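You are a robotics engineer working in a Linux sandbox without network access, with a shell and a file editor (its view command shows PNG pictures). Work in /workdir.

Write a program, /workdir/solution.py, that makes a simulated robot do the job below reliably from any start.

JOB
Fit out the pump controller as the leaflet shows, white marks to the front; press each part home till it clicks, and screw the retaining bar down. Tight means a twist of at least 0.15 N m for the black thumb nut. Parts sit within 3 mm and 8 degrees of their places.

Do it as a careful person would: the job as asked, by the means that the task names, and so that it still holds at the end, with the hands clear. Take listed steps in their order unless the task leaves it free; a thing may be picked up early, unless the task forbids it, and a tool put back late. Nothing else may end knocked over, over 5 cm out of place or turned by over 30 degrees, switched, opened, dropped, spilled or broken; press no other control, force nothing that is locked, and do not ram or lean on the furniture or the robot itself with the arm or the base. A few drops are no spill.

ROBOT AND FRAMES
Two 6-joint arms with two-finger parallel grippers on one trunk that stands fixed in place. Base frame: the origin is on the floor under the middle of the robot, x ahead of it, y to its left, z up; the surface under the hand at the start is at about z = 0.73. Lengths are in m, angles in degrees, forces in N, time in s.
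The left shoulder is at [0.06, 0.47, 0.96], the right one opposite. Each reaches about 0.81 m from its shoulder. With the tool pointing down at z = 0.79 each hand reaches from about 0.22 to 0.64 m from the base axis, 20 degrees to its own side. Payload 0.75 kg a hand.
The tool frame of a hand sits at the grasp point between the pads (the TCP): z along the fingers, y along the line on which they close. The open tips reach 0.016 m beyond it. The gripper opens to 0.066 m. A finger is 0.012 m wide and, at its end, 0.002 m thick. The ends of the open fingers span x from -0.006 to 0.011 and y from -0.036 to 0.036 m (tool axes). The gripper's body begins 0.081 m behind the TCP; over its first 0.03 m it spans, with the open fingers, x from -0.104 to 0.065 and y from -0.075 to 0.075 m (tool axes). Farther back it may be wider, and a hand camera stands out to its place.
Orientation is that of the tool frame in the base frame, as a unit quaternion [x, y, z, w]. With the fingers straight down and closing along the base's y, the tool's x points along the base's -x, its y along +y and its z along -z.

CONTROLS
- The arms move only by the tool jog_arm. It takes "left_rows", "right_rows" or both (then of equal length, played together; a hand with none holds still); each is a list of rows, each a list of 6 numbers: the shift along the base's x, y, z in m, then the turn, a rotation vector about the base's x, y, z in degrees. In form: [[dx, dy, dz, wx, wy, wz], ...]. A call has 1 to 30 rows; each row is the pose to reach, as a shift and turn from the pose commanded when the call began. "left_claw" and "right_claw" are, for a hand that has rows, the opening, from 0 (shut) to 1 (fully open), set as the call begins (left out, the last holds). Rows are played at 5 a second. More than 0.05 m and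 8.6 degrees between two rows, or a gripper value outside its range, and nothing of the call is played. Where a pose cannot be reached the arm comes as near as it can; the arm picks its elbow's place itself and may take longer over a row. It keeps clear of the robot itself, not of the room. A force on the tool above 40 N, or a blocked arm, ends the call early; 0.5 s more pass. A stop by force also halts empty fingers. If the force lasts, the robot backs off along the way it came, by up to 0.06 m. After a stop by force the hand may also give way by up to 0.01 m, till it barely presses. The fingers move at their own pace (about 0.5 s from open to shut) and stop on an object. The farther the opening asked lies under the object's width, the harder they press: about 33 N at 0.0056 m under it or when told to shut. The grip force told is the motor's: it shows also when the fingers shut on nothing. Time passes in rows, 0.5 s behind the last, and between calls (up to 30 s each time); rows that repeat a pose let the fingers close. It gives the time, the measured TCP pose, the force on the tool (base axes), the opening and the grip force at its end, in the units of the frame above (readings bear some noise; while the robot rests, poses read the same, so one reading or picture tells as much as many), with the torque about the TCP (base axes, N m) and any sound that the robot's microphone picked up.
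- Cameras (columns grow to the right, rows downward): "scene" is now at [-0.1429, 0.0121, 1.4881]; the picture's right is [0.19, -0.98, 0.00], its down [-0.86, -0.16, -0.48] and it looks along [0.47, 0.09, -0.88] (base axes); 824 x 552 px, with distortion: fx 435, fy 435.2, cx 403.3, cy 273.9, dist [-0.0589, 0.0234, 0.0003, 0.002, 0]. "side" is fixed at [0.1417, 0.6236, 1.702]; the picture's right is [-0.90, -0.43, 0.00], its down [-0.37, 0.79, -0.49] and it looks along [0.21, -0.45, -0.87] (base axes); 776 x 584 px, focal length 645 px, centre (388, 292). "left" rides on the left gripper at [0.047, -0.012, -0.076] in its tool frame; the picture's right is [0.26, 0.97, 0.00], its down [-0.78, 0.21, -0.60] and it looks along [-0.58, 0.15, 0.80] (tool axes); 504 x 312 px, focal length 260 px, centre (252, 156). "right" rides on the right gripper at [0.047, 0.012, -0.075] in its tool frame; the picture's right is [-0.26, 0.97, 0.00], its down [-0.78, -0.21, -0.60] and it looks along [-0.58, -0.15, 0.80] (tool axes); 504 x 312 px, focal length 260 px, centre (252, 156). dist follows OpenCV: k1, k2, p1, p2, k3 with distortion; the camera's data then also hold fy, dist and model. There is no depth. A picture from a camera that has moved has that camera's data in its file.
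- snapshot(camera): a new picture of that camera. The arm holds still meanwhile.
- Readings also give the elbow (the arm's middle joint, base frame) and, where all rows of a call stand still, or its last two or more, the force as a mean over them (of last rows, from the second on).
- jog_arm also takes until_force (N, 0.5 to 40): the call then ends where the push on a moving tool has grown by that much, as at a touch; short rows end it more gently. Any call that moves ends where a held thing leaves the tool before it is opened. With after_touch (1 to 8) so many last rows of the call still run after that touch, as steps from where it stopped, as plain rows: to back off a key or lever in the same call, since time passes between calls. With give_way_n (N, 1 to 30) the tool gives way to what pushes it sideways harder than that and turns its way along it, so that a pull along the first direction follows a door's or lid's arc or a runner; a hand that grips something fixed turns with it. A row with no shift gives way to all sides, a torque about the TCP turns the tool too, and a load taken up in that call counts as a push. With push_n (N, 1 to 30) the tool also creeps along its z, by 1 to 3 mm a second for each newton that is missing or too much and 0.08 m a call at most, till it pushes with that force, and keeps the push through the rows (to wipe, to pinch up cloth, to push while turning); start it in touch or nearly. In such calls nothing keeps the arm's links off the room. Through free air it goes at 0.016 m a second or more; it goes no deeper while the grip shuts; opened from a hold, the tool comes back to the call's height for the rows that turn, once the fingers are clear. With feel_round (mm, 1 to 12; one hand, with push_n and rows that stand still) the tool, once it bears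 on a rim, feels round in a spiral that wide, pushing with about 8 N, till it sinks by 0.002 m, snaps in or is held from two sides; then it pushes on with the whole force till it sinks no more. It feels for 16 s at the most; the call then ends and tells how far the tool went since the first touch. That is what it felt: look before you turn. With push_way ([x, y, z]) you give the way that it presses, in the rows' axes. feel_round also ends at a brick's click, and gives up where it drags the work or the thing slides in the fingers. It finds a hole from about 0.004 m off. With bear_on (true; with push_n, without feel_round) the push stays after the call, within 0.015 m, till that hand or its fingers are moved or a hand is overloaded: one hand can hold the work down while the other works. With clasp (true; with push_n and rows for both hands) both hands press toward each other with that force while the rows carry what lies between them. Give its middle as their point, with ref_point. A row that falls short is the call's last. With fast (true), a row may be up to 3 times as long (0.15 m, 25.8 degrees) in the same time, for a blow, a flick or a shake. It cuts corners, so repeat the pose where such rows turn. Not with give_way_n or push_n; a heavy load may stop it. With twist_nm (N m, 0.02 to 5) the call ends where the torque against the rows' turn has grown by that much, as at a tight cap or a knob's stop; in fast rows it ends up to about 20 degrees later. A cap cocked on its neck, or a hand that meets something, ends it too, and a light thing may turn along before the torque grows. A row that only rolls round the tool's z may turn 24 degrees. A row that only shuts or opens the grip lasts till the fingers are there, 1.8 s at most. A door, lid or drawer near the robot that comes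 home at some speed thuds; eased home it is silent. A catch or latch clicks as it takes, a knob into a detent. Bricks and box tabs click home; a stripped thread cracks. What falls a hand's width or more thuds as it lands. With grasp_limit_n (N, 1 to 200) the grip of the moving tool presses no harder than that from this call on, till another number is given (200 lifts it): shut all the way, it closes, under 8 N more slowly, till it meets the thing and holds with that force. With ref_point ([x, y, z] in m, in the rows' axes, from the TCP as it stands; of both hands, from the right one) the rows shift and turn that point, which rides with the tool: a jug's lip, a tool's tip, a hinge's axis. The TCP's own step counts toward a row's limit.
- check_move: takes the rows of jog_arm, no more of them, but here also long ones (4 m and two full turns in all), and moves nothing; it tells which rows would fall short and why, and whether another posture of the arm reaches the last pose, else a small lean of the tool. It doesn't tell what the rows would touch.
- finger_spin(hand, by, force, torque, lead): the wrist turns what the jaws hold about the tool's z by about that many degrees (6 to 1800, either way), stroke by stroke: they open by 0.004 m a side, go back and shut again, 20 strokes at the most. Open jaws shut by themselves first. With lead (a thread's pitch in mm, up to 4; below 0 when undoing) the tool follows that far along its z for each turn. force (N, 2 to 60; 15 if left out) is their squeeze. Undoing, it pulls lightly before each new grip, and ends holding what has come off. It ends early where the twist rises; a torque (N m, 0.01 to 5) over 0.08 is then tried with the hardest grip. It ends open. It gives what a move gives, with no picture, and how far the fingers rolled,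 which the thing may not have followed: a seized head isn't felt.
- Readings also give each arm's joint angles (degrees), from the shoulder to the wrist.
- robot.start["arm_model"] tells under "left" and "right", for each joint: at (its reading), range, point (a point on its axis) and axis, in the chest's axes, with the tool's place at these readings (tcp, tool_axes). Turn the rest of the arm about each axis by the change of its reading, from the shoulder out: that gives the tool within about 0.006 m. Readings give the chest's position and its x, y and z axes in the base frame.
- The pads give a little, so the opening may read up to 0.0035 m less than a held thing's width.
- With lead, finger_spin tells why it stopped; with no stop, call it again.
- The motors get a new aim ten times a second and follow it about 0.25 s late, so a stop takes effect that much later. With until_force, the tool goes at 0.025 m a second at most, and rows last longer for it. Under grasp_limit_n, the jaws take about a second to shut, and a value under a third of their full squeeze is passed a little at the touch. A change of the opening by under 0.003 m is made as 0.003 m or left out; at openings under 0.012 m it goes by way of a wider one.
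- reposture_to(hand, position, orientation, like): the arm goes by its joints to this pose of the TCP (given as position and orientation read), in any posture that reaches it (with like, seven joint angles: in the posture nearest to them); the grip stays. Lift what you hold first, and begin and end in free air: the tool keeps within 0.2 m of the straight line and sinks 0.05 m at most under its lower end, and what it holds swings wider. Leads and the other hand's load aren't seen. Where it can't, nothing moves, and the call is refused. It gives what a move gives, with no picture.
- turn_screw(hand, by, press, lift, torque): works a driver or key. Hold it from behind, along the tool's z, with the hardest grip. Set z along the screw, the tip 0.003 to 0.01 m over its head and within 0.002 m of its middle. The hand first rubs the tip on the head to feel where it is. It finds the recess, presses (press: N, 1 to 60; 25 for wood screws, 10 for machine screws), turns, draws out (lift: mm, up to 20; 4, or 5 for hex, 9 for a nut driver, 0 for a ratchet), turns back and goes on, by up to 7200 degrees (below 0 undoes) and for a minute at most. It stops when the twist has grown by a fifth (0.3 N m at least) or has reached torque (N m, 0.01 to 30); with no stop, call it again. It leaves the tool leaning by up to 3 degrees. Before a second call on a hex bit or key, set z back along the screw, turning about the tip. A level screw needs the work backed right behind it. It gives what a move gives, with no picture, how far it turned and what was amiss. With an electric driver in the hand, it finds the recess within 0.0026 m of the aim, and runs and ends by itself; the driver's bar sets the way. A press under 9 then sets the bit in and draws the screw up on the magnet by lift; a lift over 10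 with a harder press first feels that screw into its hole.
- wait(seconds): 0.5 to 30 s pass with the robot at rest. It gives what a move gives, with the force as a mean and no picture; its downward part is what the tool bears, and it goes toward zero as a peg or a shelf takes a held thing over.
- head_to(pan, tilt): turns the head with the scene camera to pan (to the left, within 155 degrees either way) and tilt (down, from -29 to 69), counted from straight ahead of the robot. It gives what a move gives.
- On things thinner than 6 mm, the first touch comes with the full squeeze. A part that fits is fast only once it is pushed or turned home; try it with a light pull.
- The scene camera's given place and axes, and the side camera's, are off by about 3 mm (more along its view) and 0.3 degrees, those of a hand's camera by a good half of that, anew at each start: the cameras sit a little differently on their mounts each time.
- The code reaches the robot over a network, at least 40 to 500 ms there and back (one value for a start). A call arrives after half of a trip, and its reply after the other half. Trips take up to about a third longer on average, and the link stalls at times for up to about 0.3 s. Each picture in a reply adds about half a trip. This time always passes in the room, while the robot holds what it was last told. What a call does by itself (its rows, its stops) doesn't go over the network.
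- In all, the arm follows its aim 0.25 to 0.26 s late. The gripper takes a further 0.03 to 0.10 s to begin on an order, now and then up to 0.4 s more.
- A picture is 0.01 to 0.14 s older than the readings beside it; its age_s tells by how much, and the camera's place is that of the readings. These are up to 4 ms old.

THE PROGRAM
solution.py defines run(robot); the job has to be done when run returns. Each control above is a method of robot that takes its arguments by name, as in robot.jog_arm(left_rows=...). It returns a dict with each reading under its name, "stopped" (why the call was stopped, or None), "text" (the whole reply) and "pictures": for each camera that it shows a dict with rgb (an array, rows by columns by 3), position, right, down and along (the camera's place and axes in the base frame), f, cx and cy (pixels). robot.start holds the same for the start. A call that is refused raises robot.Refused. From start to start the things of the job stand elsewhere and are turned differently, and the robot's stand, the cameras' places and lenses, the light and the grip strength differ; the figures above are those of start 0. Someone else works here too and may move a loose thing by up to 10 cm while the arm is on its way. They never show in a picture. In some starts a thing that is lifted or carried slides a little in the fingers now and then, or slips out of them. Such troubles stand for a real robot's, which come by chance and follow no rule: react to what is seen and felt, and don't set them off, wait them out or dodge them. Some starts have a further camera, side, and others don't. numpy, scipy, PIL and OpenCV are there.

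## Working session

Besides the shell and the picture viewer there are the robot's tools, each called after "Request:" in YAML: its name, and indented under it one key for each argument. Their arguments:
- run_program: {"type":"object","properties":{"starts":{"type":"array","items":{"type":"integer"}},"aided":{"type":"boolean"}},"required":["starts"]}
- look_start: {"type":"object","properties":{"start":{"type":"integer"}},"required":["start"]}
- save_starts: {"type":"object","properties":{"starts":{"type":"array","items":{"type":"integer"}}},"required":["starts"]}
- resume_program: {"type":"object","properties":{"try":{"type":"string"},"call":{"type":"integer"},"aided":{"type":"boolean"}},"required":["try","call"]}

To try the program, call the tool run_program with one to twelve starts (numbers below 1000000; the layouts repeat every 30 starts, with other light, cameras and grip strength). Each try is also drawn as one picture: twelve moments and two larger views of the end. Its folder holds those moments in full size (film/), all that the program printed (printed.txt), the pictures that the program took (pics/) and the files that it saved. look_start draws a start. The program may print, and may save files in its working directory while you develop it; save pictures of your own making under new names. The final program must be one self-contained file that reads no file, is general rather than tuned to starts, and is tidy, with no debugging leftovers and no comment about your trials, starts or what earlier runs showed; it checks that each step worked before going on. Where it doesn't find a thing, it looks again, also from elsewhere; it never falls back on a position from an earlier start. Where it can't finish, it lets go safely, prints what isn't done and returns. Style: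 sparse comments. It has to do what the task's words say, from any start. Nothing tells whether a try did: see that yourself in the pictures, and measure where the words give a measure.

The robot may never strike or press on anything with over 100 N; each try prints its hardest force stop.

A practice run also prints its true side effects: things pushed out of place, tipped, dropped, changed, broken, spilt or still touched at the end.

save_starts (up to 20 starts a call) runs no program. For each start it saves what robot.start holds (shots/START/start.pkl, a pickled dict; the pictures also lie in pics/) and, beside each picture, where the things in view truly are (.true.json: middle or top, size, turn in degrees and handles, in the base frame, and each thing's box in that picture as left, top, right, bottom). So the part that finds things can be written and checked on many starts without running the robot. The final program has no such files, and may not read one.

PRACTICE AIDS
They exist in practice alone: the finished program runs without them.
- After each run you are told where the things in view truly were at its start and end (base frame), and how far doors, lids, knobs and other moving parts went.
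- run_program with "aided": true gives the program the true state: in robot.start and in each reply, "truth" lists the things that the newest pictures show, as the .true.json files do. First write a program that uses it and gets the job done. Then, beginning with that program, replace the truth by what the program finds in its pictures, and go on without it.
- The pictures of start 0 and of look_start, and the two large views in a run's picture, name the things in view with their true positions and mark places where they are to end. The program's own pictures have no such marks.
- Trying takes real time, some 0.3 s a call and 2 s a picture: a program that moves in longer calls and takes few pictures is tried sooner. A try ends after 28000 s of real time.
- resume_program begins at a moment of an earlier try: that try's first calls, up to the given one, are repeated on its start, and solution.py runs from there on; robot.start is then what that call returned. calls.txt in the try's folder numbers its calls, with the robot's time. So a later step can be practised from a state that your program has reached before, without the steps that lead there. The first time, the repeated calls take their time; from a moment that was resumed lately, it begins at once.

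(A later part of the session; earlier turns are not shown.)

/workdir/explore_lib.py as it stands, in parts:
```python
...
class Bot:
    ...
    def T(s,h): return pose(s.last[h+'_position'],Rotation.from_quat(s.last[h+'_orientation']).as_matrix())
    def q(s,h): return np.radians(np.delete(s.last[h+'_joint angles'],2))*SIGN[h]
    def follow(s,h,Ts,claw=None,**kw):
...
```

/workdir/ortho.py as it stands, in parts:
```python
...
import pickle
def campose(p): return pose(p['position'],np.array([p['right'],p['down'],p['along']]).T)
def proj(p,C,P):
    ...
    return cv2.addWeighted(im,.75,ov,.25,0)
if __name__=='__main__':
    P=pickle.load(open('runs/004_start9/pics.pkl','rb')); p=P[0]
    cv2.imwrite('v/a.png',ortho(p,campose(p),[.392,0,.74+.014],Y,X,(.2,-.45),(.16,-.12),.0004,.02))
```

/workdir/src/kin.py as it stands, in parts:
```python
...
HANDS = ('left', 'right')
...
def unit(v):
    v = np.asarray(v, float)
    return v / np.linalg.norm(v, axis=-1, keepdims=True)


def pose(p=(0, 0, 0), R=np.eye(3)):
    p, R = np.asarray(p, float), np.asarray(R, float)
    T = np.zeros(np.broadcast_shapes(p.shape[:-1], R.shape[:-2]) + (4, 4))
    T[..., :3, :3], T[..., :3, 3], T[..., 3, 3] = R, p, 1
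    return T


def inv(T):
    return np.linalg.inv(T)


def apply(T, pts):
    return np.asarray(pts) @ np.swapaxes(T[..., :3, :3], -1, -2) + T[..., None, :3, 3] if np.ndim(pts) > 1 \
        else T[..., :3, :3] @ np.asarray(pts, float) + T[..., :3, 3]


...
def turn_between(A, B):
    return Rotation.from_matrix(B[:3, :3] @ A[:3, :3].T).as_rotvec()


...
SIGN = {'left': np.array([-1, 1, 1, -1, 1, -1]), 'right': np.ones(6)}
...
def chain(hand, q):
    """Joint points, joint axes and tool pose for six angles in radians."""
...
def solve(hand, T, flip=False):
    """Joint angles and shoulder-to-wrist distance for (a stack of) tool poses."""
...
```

View /workdir/v/a.png

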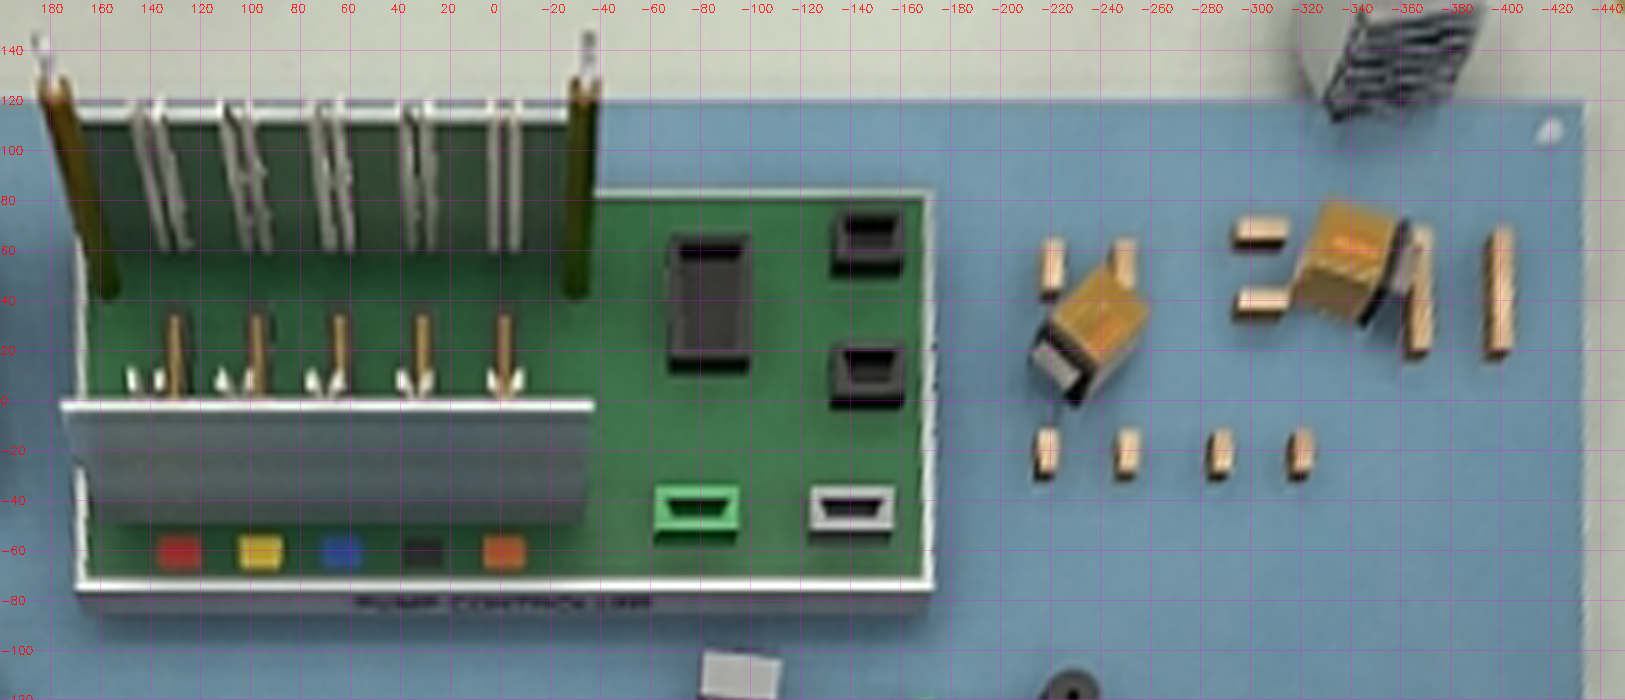

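```bash
cd /workdir; cat > src/solids.py <<'E'


class Solid:
    """A convex prism: an outline in x, y drawn out along z, then placed by T."""

    def __init__(self, outline, z0, z1, colour, T=np.eye(4), weight=1.):
        o = np.asarray(outline, float)
        n = len(o)
        self.corners = apply(T, np.vstack([np.c_[o, np.full(n, z0)], np.c_[o, np.full(n, z1)]]))
        side = np.roll(o, -1, 0) - o
        out = unit(np.c_[side[:, 1], -side[:, 0], np.zeros(n)])
        out *= np.sign(np.sum(out[:, :2] * (o - o.mean(0)), 1))[:, None]
        normals = np.vstack([out, -Z, Z]) @ T[:3, :3].T
        self.planes = np.c_[normals, np.sum(normals * self.corners[np.r_[:n, 0, n]], 1)]
        i = np.arange(n)
        self.edges = np.vstack([np.c_[i, (i + 1) % n], np.c_[i, (i + 1) % n] + n, np.c_[i, i + n]])
        self.colour, self.weight = np.array(colour, float), weight


def oblong(x0, x1, y0, y1):
    return [(x0, y0), (x1, y0), (x1, y1), (x0, y1)]


def box(x0, x1, y0, y1, z0, z1, colour, **kw):
    return Solid(oblong(x0, x1, y0, y1), z0, z1, colour, **kw)


def disc(x, y, r, n, phase=0.):
    a = np.radians(phase) + np.arange(n) * 2 * np.pi / n
    return np.c_[x + r * np.cos(a), y + r * np.sin(a)]


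def ring(outer, inner, z0, z1, colour, **kw):
    n = len(outer)
    return [Solid([outer[i], outer[(i + 1) % n], inner[(i + 1) % n], inner[i]], z0, z1, colour, **kw) for i in range(n)]


class Model:
    """Solids given in mm, kept in m, with points along their edges."""

    def __init__(self, solids, spacing=1.5):
        self.solids = solids
        most = max(len(s.planes) for s in solids)
        self.planes = np.array([np.vstack([s.planes] + [s.planes[:1]] * (most - len(s.planes))) for s in solids]) * [1, 1, 1, .001]
        self.low = np.array([s.corners.min(0) for s in solids]) / 1000
        self.high = np.array([s.corners.max(0) for s in solids]) / 1000
        self.colours = np.array([s.colour for s in solids])
        self.corners = np.vstack([s.corners for s in solids]) / 1000
        first = np.cumsum([0] + [len(s.corners) for s in solids])
        rows = []
        for k, s in enumerate(solids):
            for a, b in s.edges if s.weight else ():
                n = int(np.linalg.norm(s.corners[a] - s.corners[b]) / spacing)
                rows += [(a + first[k], b + first[k], (i + .5) / n, s.weight, k) for i in range(n)]
        rows = np.array(rows).reshape(-1, 5)
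        self.ends, self.along, self.weights, self.owner = rows[:, :2].astype(int), rows[:, 2], rows[:, 3], rows[:, 4].astype(int)
        a, b = self.corners[self.ends[:, 0]], self.corners[self.ends[:, 1]]
        self.points, self.tangents = a + (b - a) * self.along[:, None], unit(b - a)

    def cast(self, origin, rays):
        """Distance, solid and face normal of the first thing each ray meets."""
        depth, which, normal = np.full(len(rays), np.inf), np.full(len(rays), -1), np.zeros((len(rays), 3))
        step = 1 / np.where(np.abs(rays) < 1e-9, 1e-9, rays).astype('f4')
        near, far = np.float32(0), np.float32(np.inf)
        for k in range(3):
            a = np.outer(step[:, k], (self.low[:, k] - origin[k]).astype('f4'))
            b = np.outer(step[:, k], (self.high[:, k] - origin[k]).astype('f4'))
            near, far = np.maximum(near, np.minimum(a, b)), np.minimum(far, np.maximum(a, b))
        i, j = np.nonzero(near <= far)
        rate = np.einsum('nfk,nk->nf', self.planes[j, :, :3], rays[i])
        rate[np.abs(rate) < 1e-12] = 1e-12
        t = (self.planes[..., 3] - self.planes[..., :3] @ origin)[j] / rate
        enter = np.where(rate < 0, t, -np.inf)
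        face, t0 = enter.argmax(1), enter.max(1)
        hit = np.flatnonzero((t0 < np.where(rate > 0, t, np.inf).min(1)) & (t0 > 0))
        hit = hit[np.argsort(-t0[hit])]
        depth[i[hit]], which[i[hit]], normal[i[hit]] = t0[hit], j[hit], self.planes[j[hit], face[hit], :3]
        return depth, which, normal

    def distance(self, points):
        """A lower bound of each point's distance to the model, below zero inside it."""
        p = points.reshape(-1, 3)
        near = np.all((self.low < p.max(0) + .05) & (self.high > p.min(0) - .05), 1)
        d = np.full(len(p), .05)
        for planes in self.planes[near]:
            d = np.minimum(d, (p @ planes[:, :3].T - planes[:, 3]).max(1))
        return d.reshape(points.shape[:-1])


class Picture:
    def __init__(self, data):
        self.rgb = np.asarray(data['rgb'])[..., :3]
        self.told = pose(data['position'], Rotation.from_matrix(np.array([data['right'], data['down'], data['along']]).T).as_matrix())
        self.f = np.array([data['f'], data.get('fy', data['f'])])
        self.centre = np.array([data['cx'], data['cy']]) - .5
        self.dist = np.asarray(data.get('dist', np.zeros(5)), float)
        self.size = np.array(self.rgb.shape[1::-1])
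        self.tone = cv2.GaussianBlur(np.sqrt(self.rgb.astype('f4') + 6) * 16, (0, 0), .6)
        self.hidden = np.zeros(self.rgb.shape[:2], bool)

    def warp(self, u):
        k1, k2, p1, p2, k3 = self.dist
        x, y = u[..., 0], u[..., 1]
        r = np.minimum(x * x + y * y, 2.5)
        g = 1 + r * (k1 + r * (k2 + r * k3))
        return np.stack([x * g + 2 * p1 * x * y + p2 * (r + 2 * x * x), y * g + p1 * (r + 2 * y * y) + 2 * p2 * x * y], -1)

    def pixels(self, q):
        """Pixels of points given in the camera's own axes."""
        u = q[..., :2] / np.maximum(q[..., 2:], 1e-4)
        return (self.warp(u) if self.dist.any() else u) * self.f + self.centre

    def rays(self, px):
        goal = u = (np.asarray(px, float) - self.centre) / self.f
        for _ in range(8 * int(self.dist.any())):
            u = u + goal - self.warp(u)
        return unit(np.concatenate([u, np.ones_like(u[..., :1])], -1))

    def shows(self, px, margin=2):
        inside = np.all((px > margin) & (px < self.size - 1 - margin), -1)
        at = np.clip(np.rint(px), 0, self.size - 1).astype(int)
        return inside & ~self.hidden[at[..., 1], at[..., 0]]

    def sample(self, px, image=None):
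        image = self.tone if image is None else image
        flat = np.asarray(px, 'f4').reshape(-1, 2)
        rows = np.vstack([flat, np.zeros((-len(flat) % 256 or 256, 2), 'f4')]).reshape(-1, 256, 2)
        got = cv2.remap(image, rows, None, cv2.INTER_LINEAR, borderMode=cv2.BORDER_REPLICATE)
        return got.reshape(-1, *image.shape[2:])[:len(flat)].reshape(np.shape(px)[:-1] + image.shape[2:])


def trace(things, rays):
    """Casts camera rays at (model, pose in the camera) pairs: depth, colour, normal, thing."""
    depth, colour = np.full(len(rays), np.inf), np.full((len(rays), 3), np.nan)
    normal, thing = np.zeros((len(rays), 3)), np.full(len(rays), -1)
    for k, (model, T) in enumerate(things):
        d, which, n = model.cast(inv(T)[:3, 3], rays @ T[:3, :3])
        m = d < depth
        depth[m], colour[m], normal[m], thing[m] = d[m], model.colours[which[m]], n[m] @ T[:3, :3].T, k
    return depth, colour, normal, thing


class Outline:
    """The visible edge points of the first of some things, with the colour step across each."""

    def __init__(self, pic, things, most=900):
        model, T = things[0]
        q = apply(T, model.points)
        px = pic.pixels(q)
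        way = pic.pixels(q + model.tangents @ T[:3, :3].T * .001) - px
        length = np.linalg.norm(way, axis=1)
        i = np.flatnonzero((q[:, 2] > .02) & pic.shows(px, 3) & (length > 1e-3))
        share = np.cumsum(length[i] * np.sqrt(model.weights[i]))
        if len(i) > 3 * most:
            i = i[np.unique(np.searchsorted(share, np.linspace(0, share[-1], 3 * most)))]
        across = way[i, ::-1] * [1, -1] / length[i, None]
        d, c, n, _ = (v.reshape(2, len(i), *v.shape[1:]) for v in trace(things, pic.rays(np.vstack([px[i] - .25 * across, px[i] + .25 * across]))))
        far = np.linalg.norm(q[i], axis=1)
        slack = .0006 + far * .004
        seen = (d.min(0) > far - slack) & (d.min(0) < far + 2 * slack)
        step = np.sqrt(c[1] + 6) * 16 - np.sqrt(c[0] + 6) * 16
        same = np.linalg.norm(step, axis=1) < 1
        seen &= ~(same & (np.sum(n[0] * n[1], 1) > .8))
        self.index, self.px, self.across = i[seen], px[i][seen], across[seen]
        self.step, self.crease = np.nan_to_num(step[seen]), same[seen]
        self.points = model.points[self.index]
        self.weights = model.weights[self.index] * np.where(self.crease, .4, 1.)

    def response(self, slope, rows=slice(None)):
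        """How well colour slopes (points, ..., 3) suit the expected steps, from 0 to 1."""
        size = np.linalg.norm(self.step[rows], axis=1)
        shape = (-1,) + (1,) * (slope.ndim - 2)
        trust = np.clip((size - 25) / 50, 0, .9).reshape(shape)
        signed = np.einsum('n...c,nc->n...', slope, self.step[rows] / np.maximum(size, 1)[:, None])
        return trust * np.maximum(signed, 0) + (1 - trust) * np.linalg.norm(slope, axis=-1)

    def peaks(self, pic, span):
        """Offsets across each edge point at which the picture has an edge, and their strengths."""
        s = np.arange(-span - 1.5, span + 1.6, .5)
        at = self.px[:, None] + s[:, None] * self.across[:, None]
        v = pic.sample(at)
        r = self.response(v[:, 3:] - v[:, :-3]) * pic.shows(at[:, 3:], 0) * pic.shows(at[:, :-3], 0)
        a, b, c = r[:, :-2], r[:, 1:-1], r[:, 2:]
        top = (b > a) & (b >= c) & (b > 5)
        offset = (s[3:] + s[:-3])[1:-1] / 2 + .25 * (a - c) / np.minimum(a - 2 * b + c, -1e-6) * top
        return offset, top * b ** 2 / (b ** 2 + 18 ** 2)


def nudged(T, d):
    """Moves a pose by a shift and a turn given in its own axes."""
    return T @ pose(d[..., :3], Rotation.from_rotvec(d[..., 3:]).as_matrix())


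def pull(offset, strength, shift, width):
    """The offset that each edge point is drawn to, and how firmly."""
    w = strength ** 2 * np.exp(-.5 * ((offset - shift[:, None]) / width) ** 2)
    total = w.sum(1)
    return (w * offset).sum(1) / (total + 1e-9), total / (total + .15)


def edge_rates(pic, T, outline):
    """Change of each edge point's offset with a nudge of the thing."""
    moved = pic.pixels(apply(nudged(T, np.eye(6) * 1e-5), outline.points)) - pic.pixels(apply(T, outline.points))
    return np.einsum('knc,nc->nk', moved, outline.across) / 1e-5
E
cat > devlib.py <<'E'
import pickle,sys
for f in ('kin','solids'): exec(open(f'/workdir/src/{f}.py').read())
def overlay(pic,things_list,sc=2,flip=True,tag=''):
    im=cv2.resize(np.ascontiguousarray(pic.rgb[...,::-1]),None,fx=sc,fy=sc,interpolation=cv2.INTER_CUBIC)
    for k,things in enumerate(things_list):
        o=Outline(pic,things,most=4000)
        for p,c in zip(o.px,o.crease):
            u=np.rint((p+.5)*sc-.5).astype(int); im[u[1],u[0]]=[(255,0,255),(0,0,255),(255,255,0)][k%3] if not c else (0,255,255)
    if flip: im=im[::-1,::-1].copy()
    cv2.putText(im,tag,(4,14),0,0.45,(0,255,255),1)
    return im
def sheet(ims,cols,out='/workdir/v/a.png'):
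    h=max(i.shape[0] for i in ims); w=max(i.shape[1] for i in ims)
    ims=[cv2.copyMakeBorder(i,0,h-i.shape[0],0,w-i.shape[1],0) for i in ims]
    while len(ims)%cols: ims.append(np.zeros_like(ims[0]))
    cv2.imwrite(out,np.vstack([np.hstack(ims[k:k+cols]) for k in range(0,len(ims),cols)]))
np.set_printoptions(suppress=True,linewidth=200,precision=3)
E
cat > fm.py <<'E'
from devlib import *
BLUE,GREEN,ALU,BLACK,WOOD=(105,145,180),(60,115,70),(200,205,205),(45,43,45),(215,170,120)
P0=dict(bh=13,ph=14.6,px=77,py=167,s0=130,sp=33,cx0=-32,cx1=32,cw=4,ch=23,gw=1.3,gx0=-28,gx1=28,
 fx0=-55,fx1=-52,bx0=52,bx1=55,wy0=-34,wy1=160,wh=80,mx0=-72,mx1=-60,mw=8.5,
 qx=42,qy0=-29,qy1=157,qr=5.5,qh=115,tr=2,
 tx0=-61,tx1=-43,ty=-77,ty2=-139,tw=16.5,th=23,ti0=-56,ti1=-48,tn=10,tb=12.5,
 rx=2,rx2=57,ry=-144,rl=10,rw=14,rh=23,ri=6,rn=7,rb=10,
 ux=31,uy=-82,ul=25,uw=16,uh=23,ui=12,un=18,ub=21,
 kx0=-195,kx1=135,ky=440, eh=9,ew=3.5,
 a0=-28,a1=-12,ay0=-217,ay1=-249,ay2=-286,ay3=-318,b0=43,b1=62,by0=-219,by1=-248,c0=-313,c1=-292,cx=36,cxx=65,d0=17,d1=65,dy0=-366,dy1=-397,
 rr0=3.5,rr1=1.2,rd=5,rz0=22,rz1=78,
 ox0=-25,ox1=75,oi=1.8,oo=7,oh=20,oy0=220,oyp=45,
 )
def build(p):
    g=type('g',(),p)
    S=[box(g.kx0,g.kx1,-g.ky,g.ky,-2,0,BLUE,weight=.5),box(-400,500,-700,600,-30,-10,(195,200,190),weight=0),
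       box(-80,80,-170,170,0,g.bh,ALU),box(-g.px,g.px,-g.py,g.py,g.bh,g.ph,GREEN)]
    cols=[(190,40,45),(215,180,40),(45,80,190),(45,45,48),(215,100,40)]
    for i in range(5):
        y=g.s0-g.sp*i
        S+=[box(g.cx0,g.cx1,y-g.cw,y+g.cw,g.ph,g.ch,BLACK),box(g.gx0,g.gx1,y-g.gw,y+g.gw,g.ch-1,g.ch+.1,(220,170,70),weight=.5),box(g.mx0,g.mx1,y-g.mw,y+g.mw,g.ph-.5,g.ph+.15,cols[i])]
        for s in (-1,1):
            for x0,x1 in ((g.fx1,g.fx1+g.rd),(g.bx0-g.rd,g.bx0)):
                S.append(box(x0,x1,y+s*g.rr1,y+s*g.rr0,g.rz0,g.rz1,(190,190,175),weight=.5))
        y=g.oy0+g.oyp*i
        for s in (-1,1): S.append(box(g.ox0,g.ox1,y+s*g.oi,y+s*g.oo,0,g.oh,BLACK,weight=0))
    S+=[box(g.fx0,g.fx1,g.wy0,g.wy1,g.ph,g.wh,(130,150,150)),box(g.bx0,g.bx1,g.wy0,g.wy1,g.ph,g.wh,(130,150,150))]
    for y in (g.qy0,g.qy1):
        S+=[Solid(disc(g.qx,y,g.qr,6),g.ph,g.qh,(120,100,20)),Solid(disc(g.qx,y,g.tr,6),g.qh,135,(200,200,205),weight=.5)]
    for y,c in ((g.ty,(90,200,115)),(g.ty2,(170,170,175))):
        S+=ring(oblong(g.tx0,g.tx1,y-g.tw,y+g.tw),[(g.ti0,y-g.tn),(g.ti1,y-g.tb),(g.ti1,y+g.tb),(g.ti0,y+g.tn)],g.ph,g.th,c)
        S+=[box(g.tx0+1,g.tx1-1,y-g.tw+1,y+g.tw-1,g.ph,g.ph+.5,c,weight=0)]
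    for x in (g.rx,g.rx2):
        S+=ring(oblong(x-g.rl,x+g.rl,g.ry-g.rw,g.ry+g.rw),[(x-g.ri,g.ry-g.rn),(x+g.ri,g.ry-g.rb),(x+g.ri,g.ry+g.rb),(x-g.ri,g.ry+g.rn)],g.ph,g.rh,BLACK)
        S+=[box(x-g.rl+1,x+g.rl-1,g.ry-g.rw+1,g.ry+g.rw-1,g.ph,g.ph+.5,BLACK,weight=0)]
    x,y=g.ux,g.uy
    S+=ring(oblong(x-g.ul,x+g.ul,y-g.uw,y+g.uw),[(x-g.un,y-g.ui),(x+g.un,y-g.ui),(x+g.ub,y+g.ui),(x-g.ub,y+g.ui)],g.ph,g.uh,BLACK)
    S+=[box(x-g.ul+1,x+g.ul-1,y-g.uw+1,y+g.uw-1,g.ph,g.ph+.5,BLACK,weight=0)]
    for y in (g.ay0,g.ay1,g.ay2,g.ay3): S.append(box(g.a0,g.a1,y-g.ew,y+g.ew,0,g.eh,WOOD))
    for y in (g.by0,g.by1): S.append(box(g.b0,g.b1,y-g.ew,y+g.ew,0,g.eh,WOOD))
    for x in (g.cx,g.cxx): S.append(box(x-g.ew,x+g.ew,g.c0,g.c1,0,g.eh,WOOD))
    for y in (g.dy0,g.dy1): S.append(box(g.d0,g.d1,y-g.ew,y+g.ew,0,g.eh,WOOD))
    return S
def finger_mask(pics):
    m=np.median([p.rgb.max(2) for p in pics],0)
    hi=np.percentile([p.rgb.max(2) for p in pics],85,axis=0)
    return cv2.dilate((hi<100).astype('u1'),np.ones((7,7)))>0
def coarse(pic,things,sig,n=3000,seed=0):
    model,T=things[0]; o=Outline(pic,things,most=350)
    if len(o.px)<30: return T
    rng=np.random.default_rng(seed); best=np.zeros(6); sig=np.array(sig)
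    q=apply(T,o.points)
    for blur,spread in ((3.5,1),(2.2,.4),(1.3,.15)):
        im=cv2.GaussianBlur(pic.tone,(0,0),blur)
        D=best+rng.normal(size=(n,6))*sig*spread; D[0]=best
        px=pic.pixels(apply(nudged(np.eye(4),D),q)).transpose(1,0,2)
        r=o.response(pic.sample(px+o.across[:,None]*blur,im)-pic.sample(px-o.across[:,None]*blur,im))
        s=(r/(r+25)*pic.shows(px)*o.weights[:,None]).sum(0)/o.weights.sum()-.002*((D/sig)**2).sum(1)
        best=D[s.argmax()]
    return nudged(np.eye(4),best)@T
def fine(pic,things,spans=(6,4,2.5,2)):
    model,T=things[0]
    for span in spans:
        o=Outline(pic,[(model,T)]+things[1:]); off,st=o.peaks(pic,span); J=edge_rates(pic,T,o); d=np.zeros(6)
        for width in np.geomspace(span/1.5,max(.7,span/4),5):
            e,w=pull(off,st,J@d,width); w=w*o.weights
            d=np.linalg.solve(J.T@(J*w[:,None])+np.diag([1e4]*3+[1e3]*3),J.T@(w*e))
        T=nudged(T,d)
    e,w=pull(off,st,J@d,.7)
    return T,(w*o.weights).sum()/max(o.weights.sum(),1),len(w)
if __name__=='__main__':
    import time
    D=pickle.load(open('runs/004_start9/pics.pkl','rb')); pics=[Picture(p) for p in D]
    for h in HANDS:
        m=finger_mask([p for p,d in zip(pics,D) if d['cam']==h])
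        for p,d in zip(pics,D):
            if d['cam']==h: p.hidden=m
    M=Model(build(P0)); F=pose([.392,0,.74]); Ts=[]
    for k,p in enumerate(pics):
        t=time.time(); T0=inv(p.told)@F
        T=coarse(p,[(M,T0)],[.006]*3+[.03]*3); T,s,n=fine(p,[(M,T)]); Ts.append(T)
        C=F@inv(T); print(k,round(s,2),n,(C-p.told)[:3,3]*1000,np.degrees(turn_between(p.told,C)),round(time.time()-t,2))
    pickle.dump((Ts,P0),open('ba0.pkl','wb'))
    sheet([overlay(pics[k],[[(M,Ts[k])]],1.6,tag=str(k)) for k in (3,9,30,34,42,47)],2)
E
python3 fm.py
```

```text
0 0.54 1583 [-24.249 -20.329 -19.945] [ 1.21  -1.771  0.633] 1.05
1 0.47 1299 [ -4.177  -6.704 -11.404] [ 0.172  2.513 -3.733] 0.69
2 0.48 1346 [-4.251 -2.737 -3.808] [-2.35  -1.146 -3.234] 0.71
3 0.47 1422 [-1.814 -0.946 -6.751] [-2.19   0.246 -3.73 ] 0.75
4 0.45 1353 [-1.4    4.326 -0.205] [-0.194 -4.092  0.052] 0.67
5 0.39 1328 [ 9.702  1.39  -3.604] [-2.337  2.577 -3.085] 0.72
6 0.45 1256 [-3.114  6.333  0.912] [-3.677 -3.013 -1.422] 0.68
7 0.39 1426 [-2.033 -6.564 -3.733] [-1.194  0.765 -2.171] 0.84
8 0.42 1366 [-2.801 -1.026 -7.756] [-2.315 -0.425 -2.643] 0.76
9 0.4 1490 [-4.035  0.087 -2.877] [-2.178  0.52  -3.051] 0.87
10 0.43 1158 [-13.328   1.976  -4.718] [-1.344  0.463 -4.346] 0.67
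11 0.38 1434 [-4.022 -4.341 -3.536] [-1.563  0.711 -2.213] 0.82
12 0.44 1154 [-9.472 -3.024 -6.007] [-0.149 -0.309 -2.072] 0.67
13 0.36 1563 [ 4.809  6.91  -3.842] [-0.256 -3.188  0.206] 0.79
14 0.39 1223 [ 2.891 12.612 -3.328] [-1.981 -3.211 -1.311] 0.72
15 0.4 1301 [-3.019 -7.732  0.721] [-0.584 -0.595 -3.425] 0.78
16 0.43 617 [-9.726  8.45  -5.645] [ 0.898 -4.548 -1.173] 0.88
17 0.6 328 [-22.822  -9.525  18.097] [-1.848 -3.934 -2.4  ] 0.4
18 0.37 1025 [-16.481 -14.52   18.395] [ 3.364 -3.581 -1.243] 0.87
19 0.57 306 [11.161  1.106  1.619] [-1.088 -0.65  -1.755] 0.42
20 0.44 271 [ 10.812   7.49  -13.097] [-1.55  -2.178 -2.447] 0.38
21 0.26 1403 [5.439 1.605 6.046] [-1.416  1.134  0.114] 0.72
22 0.43 1251 [-16.98    0.426   3.719] [-0.067 -1.669 -1.131] 0.71
23 0.37 1487 [ 1.426  5.799 -4.163] [-1.715 -0.721 -1.678] 0.71
24 0.51 745 [-5.545 -3.434 -1.946] [ 0.81   2.819 -2.532] 0.76
25 0.37 370 [-1.124 -1.507 11.448] [-2.239  1.2   -2.327] 0.3
26 0.62 196 [-8.242  1.265  0.612] [-3.838  3.22  -1.513] 0.29
27 0.43 412 [ 0.44  -0.774 -7.672] [ 0.27  -2.973 -2.243] 0.5
28 0.15 1159 [-0.336 -6.094 -9.397] [ 1.689 -2.154  0.736] 0.58
29 0.19 1124 [13.257 11.925  5.319] [-0.248  5.655  5.293] 0.61
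30 0.43 1312 [ 0.708  2.247 -4.99 ] [-3.753 -4.14   5.938] 0.68
31 0.31 1399 [ 4.527 -0.955 -2.579] [-0.635 -3.053  7.176] 0.69
32 0.33 1351 [ 0.093 -5.1   -7.861] [-0.502 -4.506  5.927] 0.66
33 0.38 1393 [ -1.947   4.219 -12.97 ] [-3.97  -2.774  6.438] 0.73
34 0.28 1299 [  9.022  -6.446 -13.6  ] [-0.986 -0.111  5.888] 0.7
35 0.36 1202 [  5.773   5.541 -10.995] [-5.087 -1.15   5.226] 0.68
36 0.31 1298 [ -0.419  12.278 -12.123] [-5.029 -2.372  3.593] 0.74
37 0.26 1387 [  2.87    0.073 -12.806] [-3.309  3.759  4.735] 0.82
38 0.22 1233 [ -4.675  -4.022 -22.171] [-1.005  0.344  2.694] 0.65
39 0.44 1335 [  6.58    2.422 -11.324] [-4.461 -1.967  6.658] 0.79
40 0.18 1214 [ -2.832  -6.327 -13.943] [ 1.179 -0.459  1.867] 0.68
41 0.19 1194 [  1.673  -3.697 -12.517] [ 0.194 -0.098 -0.204] 0.68
42 0.44 1302 [ 9.473  5.699 -5.741] [-4.643 -2.018  5.567] 0.76
43 0.45 1198 [-11.346  17.46   -9.683] [-4.94  -4.175  6.275] 0.64
44 0.54 1287 [ -1.021   4.558 -17.791] [-4.499 -4.476  4.679] 0.7
45 0.55 1416 [-4.038 11.372 -2.454] [-4.486 -4.53   3.001] 0.75
46 0.41 837 [-15.293  16.768 -15.309] [-6.135 -1.82   7.24 ] 0.86
47 0.41 544 [-20.842  14.589 -12.024] [-3.947 -2.079  7.664] 0.75
48 0.17 1054 [ 7.864  7.473 -0.033] [-0.092  0.322  1.472] 0.86
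49 0.14 1459 [ -4.016  -8.201 -17.322] [ 4.147 -2.174  1.237] 0.87
50 0.2 1521 [-15.122 -10.512  -2.139] [ 2.343 -5.591  3.566] 0.96
51 0.22 1171 [-2.551  9.749  1.152] [ 1.831 -2.376  6.487] 0.79
52 0.31 726 [-18.473   8.689  -6.644] [-2.972 -2.2    5.787] 0.73
53 0.3 790 [-18.5    -1.904  -5.631] [ 0.926 -3.295  6.424] 0.77
54 0.5 691 [-20.604   4.275 -18.901] [-4.781 -8.407  7.109] 0.64
```

View /workdir/v/a.png

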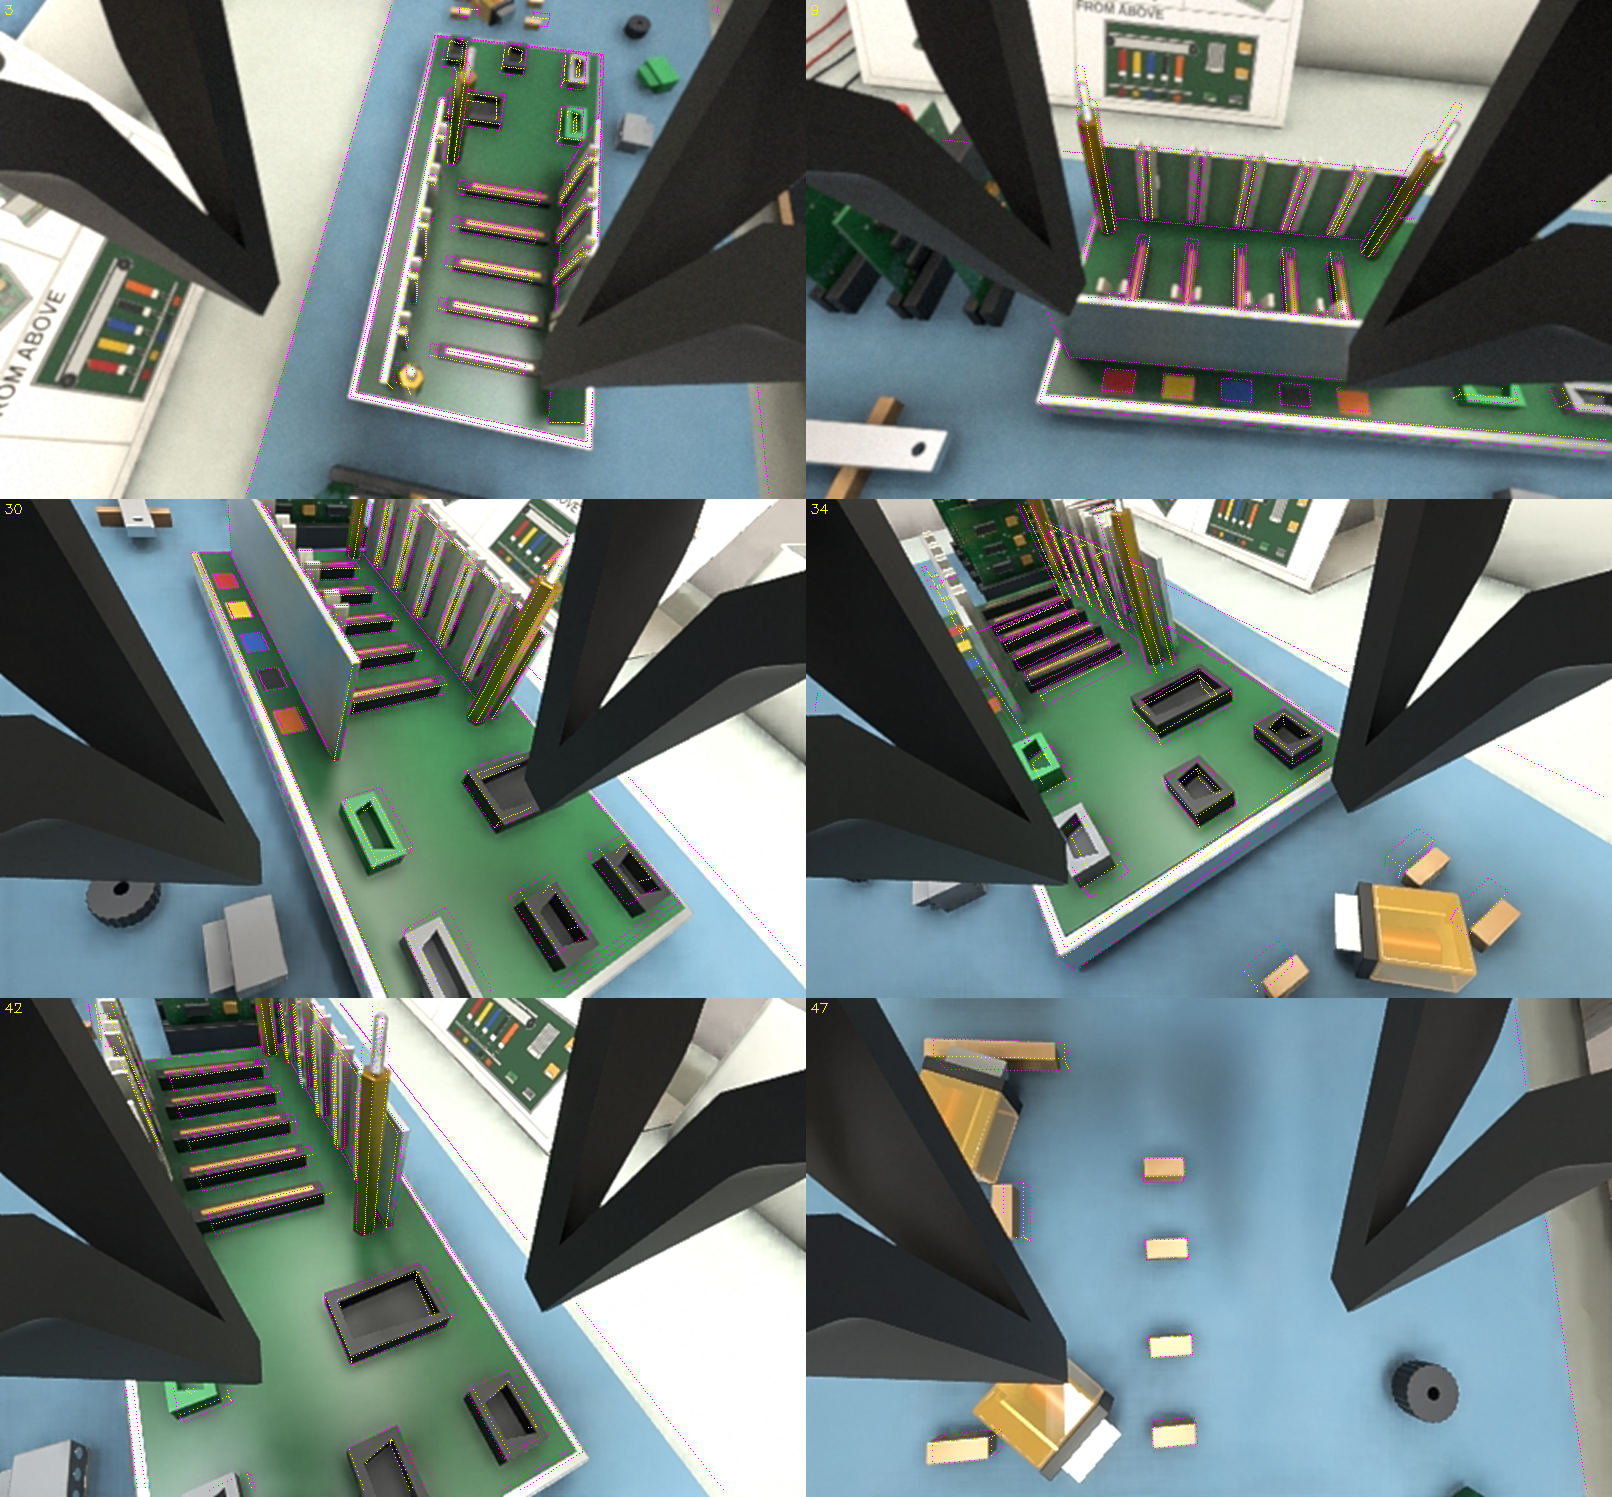

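```bash
cd /workdir; cat > ba.py <<'E'
from fm import *
import time
D=pickle.load(open('runs/004_start9/pics.pkl','rb')); pics=[Picture(p) for p in D]
for h in HANDS:
    m=finger_mask([p for p,d in zip(pics,D) if d['cam']==h])
    for p,d in zip(pics,D):
        if d['cam']==h: p.hidden=m
F=pose([.392,0,.74])
def qof(d): return np.radians(np.delete(d['read'][d['cam']+'_joint angles'],2))*SIGN[d['cam']]
def jac(h,q,p):
    pts,ax,_=chain(h,q); return np.vstack([np.cross(ax,p-pts).T,ax.T])
def refit(Ts,sc,thr):
    out=list(Ts)
    for h in HANDS:
        I=[k for k,d in enumerate(D) if d['cam']==h]
        A=np.array([jac(h,qof(D[k]),pics[k].told[:3,3]) for k in I])
        b=np.array([np.r_[(F@inv(Ts[k])-pics[k].told)[:3,3],turn_between(pics[k].told,F@inv(Ts[k]))] for k in I])
        W=np.array([1/.004]*3+[1/.015]*3); w=np.array([float(sc[k]>thr) for k in I]); w0=w.copy()
        for it in range(10):
            x=np.linalg.lstsq((A*W[:,None]*w[:,None,None]).reshape(-1,6),(b*W*w[:,None]).ravel(),rcond=None)[0]
            r=b-A@x; w=w0/np.sqrt(1+((r*W)**2).mean(1))
        print(h,np.degrees(x),'rms',np.median(np.abs(r[w0>0]),0)*([1000]*3+[57.3]*3))
        for k in I:
            q=qof(D[k]); out[k]=inv(chain(h,q+x)[2]@inv(chain(h,q)[2])@pics[k].told)@F
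    return out
def bundle(Ts,P,use,free,span,its=2,pics=pics,build=build,extra=lambda k,T:[]):
    for it in range(its):
        M=Model(build(P)); dC=[]
        for n in free:
            Q=dict(P); Q[n]+=.01; dC.append((np.vstack([s.corners for s in build(Q)])/1000-M.corners)/.01)
        dC=np.array(dC); obs=[]
        for k in use:
            p,T=pics[k],Ts[k]; o=Outline(p,[(M,T)]+extra(k,T),most=1500); off,st=o.peaks(p,span); J=edge_rates(p,T,o)
            e=M.ends[o.index]; a=M.along[o.index][:,None]
            G=np.einsum('knc,nc->nk',dC[:,e[:,0]]*(1-a)+dC[:,e[:,1]]*a,J[:,:3]); obs.append([off,st,J,G,o.weights,np.zeros(6)])
        x=np.zeros(len(free))
        for width in np.geomspace(span/1.5,max(.6,span/4),5):
            H=np.eye(len(free))*.5; g=np.zeros(len(free)); keep=[]
            for off,st,J,G,w0,d in obs:
                e,w=pull(off,st,J@d+G@x,width); w=w*w0
                A=np.linalg.inv(J.T@(J*w[:,None])+np.diag([1e4]*3+[1e3]*3)); B=J.T@(G*w[:,None]); a=J.T@(w*e)
                H+=G.T@(G*w[:,None])-B.T@A@B; g+=G.T@(w*e)-B.T@A@a; keep.append((A,B,a))
            x=np.linalg.solve(H,g)
            for ob,(A,B,a) in zip(obs,keep): ob[5]=A@(a-B@x)
        for k,ob in zip(use,obs): Ts[k]=nudged(Ts[k],ob[5])
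        for n,v in zip(free,x): P[n]+=v
    return dict(zip(free,np.sqrt(np.diag(np.linalg.inv(H)))))
if __name__=='__main__':
    Ts,P=pickle.load(open('ba0.pkl','rb')); P=dict(P0); M=Model(build(P))
    sc=[fine(p,[(M,T)],(2,))[1] for p,T in zip(pics,Ts)]
    free=[n for n in P if n not in('kx0','kx1','ky','ox0','ox1','oi','oo','oh','oy0','oyp')]
    for rnd in range(3):
        T0=refit(Ts,sc,.3); T0[0]=inv(pics[0].told)@F; M=Model(build(P))
        for k,p in enumerate(pics):
            T=coarse(p,[(M,T0[k])],[.003]*3+[.012]*3,n=1500); T,s,n=fine(p,[(M,T)]); Ts[k]=T; sc[k]=s
        print(np.round(sc,2))
        use=[k for k in range(1,len(pics)) if sc[k]>.33 and k not in(16,17,18,19,20,25,26,27)]
        bundle(Ts,P,use,free,5 if rnd<2 else 3,3); sd=bundle(Ts,P,use,free,2,2)
        print(' '.join(f'{n}={P[n]:.2f}' for n in free))
    pickle.dump((Ts,P,sc),open('ba1.pkl','wb')); M=Model(build(P))
    sheet([overlay(pics[k],[[(M,Ts[k])]],1.6,tag=str(k)) for k in (6,9,30,41,42,47)],2)
E
time python3 ba.py
```

```text
left [ 0.01  -0.438  1.353 -1.414 -2.613  3.28 ] rms [3.812 2.411 2.901 0.456 0.885 0.269]
right [ 1.976  1.598 -0.928 -5.82   0.083 -1.145] rms [5.448 4.384 2.611 0.563 1.174 0.264]
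[0.54 0.47 0.48 0.46 0.45 0.39 0.45 0.39 0.41 0.4  0.42 0.38 0.45 0.36 0.39 0.42 0.43 0.49 0.35 0.57 0.44 0.4  0.43 0.37 0.54 0.34 0.39 0.4  0.42 0.36 0.43 0.44 0.41 0.43 0.4  0.35 0.32 0.4  0.45
 0.46 0.4  0.43 0.43 0.46 0.55 0.56 0.38 0.41 0.24 0.37 0.32 0.39 0.36 0.36 0.47]
bh=18.05 ph=20.30 px=75.45 py=165.60 s0=128.81 sp=32.20 cx0=-40.85 cx1=25.09 cw=4.42 ch=29.49 gw=2.94 gx0=-33.78 gx1=20.70 fx0=-55.22 fx1=-51.35 bx0=51.02 bx1=54.93 wy0=-31.26 wy1=160.52 wh=84.02 mx0=-72.92 mx1=-60.12 mw=8.53 qx=38.21 qy0=-27.85 qy1=156.82 qr=5.65 qh=111.34 tr=1.90 tx0=-63.75 tx1=-47.39 ty=-75.04 ty2=-135.44 tw=16.26 th=30.09 ti0=-59.85 ti1=-47.32 tn=9.33 tb=13.54 rx=-0.26 rx2=52.58 ry=-142.62 rl=10.10 rw=14.06 rh=30.18 ri=6.38 rn=7.42 rb=10.36 ux=28.30 uy=-81.05 ul=24.28 uw=14.85 uh=28.63 ui=13.05 un=21.45 ub=21.19 eh=1.25 ew=3.69 a0=-22.24 a1=-6.10 ay0=-220.97 ay1=-254.55 ay2=-293.17 ay3=-326.86 b0=52.78 b1=73.10 by0=-222.58 by1=-252.07 c0=-320.26 c1=-300.01 cx=48.48 cxx=78.07 d0=28.70 d1=77.59 dy0=-375.30 dy1=-408.23 rr0=-0.59 rr1=-0.64 rd=6.23 rz0=27.57 rz1=83.56
left [ 0.062 -0.942  1.929 -1.43  -3.061  3.484] rms [2.689 2.55  1.709 0.306 0.425 0.235]
right [ 2.279  1.299 -1.042 -6.222  0.092 -0.918] rms [1.286 2.342 1.63  0.415 0.345 0.136]
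[0.61 0.63 0.59 0.57 0.57 0.53 0.53 0.52 0.56 0.56 0.52 0.55 0.56 0.46 0.48 0.5  0.55 0.49 0.44 0.57 0.52 0.49 0.56 0.45 0.67 0.34 0.39 0.39 0.63 0.67 0.62 0.61 0.66 0.6  0.61 0.61 0.57 0.63 0.62
 0.66 0.6  0.56 0.58 0.57 0.66 0.64 0.67 0.64 0.56 0.63 0.68 0.74 0.69 0.62 0.69]
bh=17.11 ph=19.50 px=75.27 py=165.44 s0=128.57 sp=32.15 cx0=-40.73 cx1=24.93 cw=4.86 ch=29.14 gw=1.99 gx0=-36.71 gx1=20.68 fx0=-55.05 fx1=-51.19 bx0=50.93 bx1=54.84 wy0=-31.50 wy1=160.45 wh=82.98 mx0=-72.78 mx1=-59.99 mw=8.52 qx=38.17 qy0=-27.80 qy1=156.79 qr=5.66 qh=109.86 tr=1.93 tx0=-63.62 tx1=-47.26 ty=-75.08 ty2=-135.35 tw=16.20 th=29.29 ti0=-59.74 ti1=-47.18 tn=9.43 tb=13.33 rx=-0.11 rx2=52.59 ry=-142.47 rl=10.10 rw=14.05 rh=29.27 ri=6.37 rn=7.39 rb=10.36 ux=28.29 uy=-80.51 ul=24.27 uw=15.48 uh=28.38 ui=12.18 un=21.06 ub=20.84 eh=2.01 ew=3.67 a0=-23.43 a1=-7.14 ay0=-220.07 ay1=-253.78 ay2=-292.79 ay3=-326.51 b0=52.40 b1=72.51 by0=-222.06 by1=-251.57 c0=-319.86 c1=-299.71 cx=47.83 cxx=77.50 d0=27.73 d1=76.96 dy0=-376.00 dy1=-409.28 rr0=-0.27 rr1=-0.26 rd=6.74 rz0=27.09 rz1=87.04
left [ 0.09  -0.84   1.985 -1.476 -3.201  3.562] rms [2.827 2.212 2.043 0.304 0.417 0.297]
right [ 2.296  1.361 -1.062 -6.233  0.067 -0.947] rms [1.678 2.268 1.335 0.307 0.258 0.122]
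[0.6  0.65 0.61 0.57 0.58 0.59 0.56 0.57 0.58 0.58 0.54 0.57 0.58 0.46 0.47 0.52 0.57 0.49 0.46 0.57 0.51 0.51 0.56 0.45 0.67 0.29 0.39 0.39 0.6  0.67 0.63 0.61 0.66 0.61 0.61 0.59 0.59 0.64 0.65
 0.65 0.62 0.51 0.57 0.59 0.67 0.65 0.68 0.62 0.64 0.67 0.7  0.68 0.61 0.57 0.68]
bh=16.19 ph=18.79 px=75.10 py=165.19 s0=128.44 sp=32.11 cx0=-40.68 cx1=24.83 cw=4.88 ch=28.38 gw=1.99 gx0=-36.68 gx1=20.61 fx0=-54.91 fx1=-51.07 bx0=50.89 bx1=54.78 wy0=-31.59 wy1=160.25 wh=82.19 mx0=-72.65 mx1=-59.86 mw=8.51 qx=38.15 qy0=-27.77 qy1=156.60 qr=5.65 qh=109.11 tr=2.02 tx0=-63.51 tx1=-47.15 ty=-75.02 ty2=-135.18 tw=16.19 th=28.55 ti0=-59.65 ti1=-47.10 tn=9.40 tb=13.40 rx=-0.05 rx2=52.49 ry=-142.34 rl=10.09 rw=14.04 rh=28.52 ri=6.35 rn=7.36 rb=10.37 ux=28.22 uy=-80.04 ul=24.16 uw=16.03 uh=28.41 ui=11.08 un=20.66 ub=20.54 eh=1.52 ew=3.67 a0=-22.88 a1=-6.82 ay0=-219.82 ay1=-253.24 ay2=-291.71 ay3=-325.22 b0=51.98 b1=71.97 by0=-221.79 by1=-251.05 c0=-318.61 c1=-298.55 cx=47.59 cxx=77.05 d0=27.65 d1=76.57 dy0=-374.03 dy1=-407.16 rr0=-0.21 rr1=-0.18 rd=7.19 rz0=26.70 rz1=87.11
real	1m40.645s
user	1m46.171s
sys	0m2.044s
```

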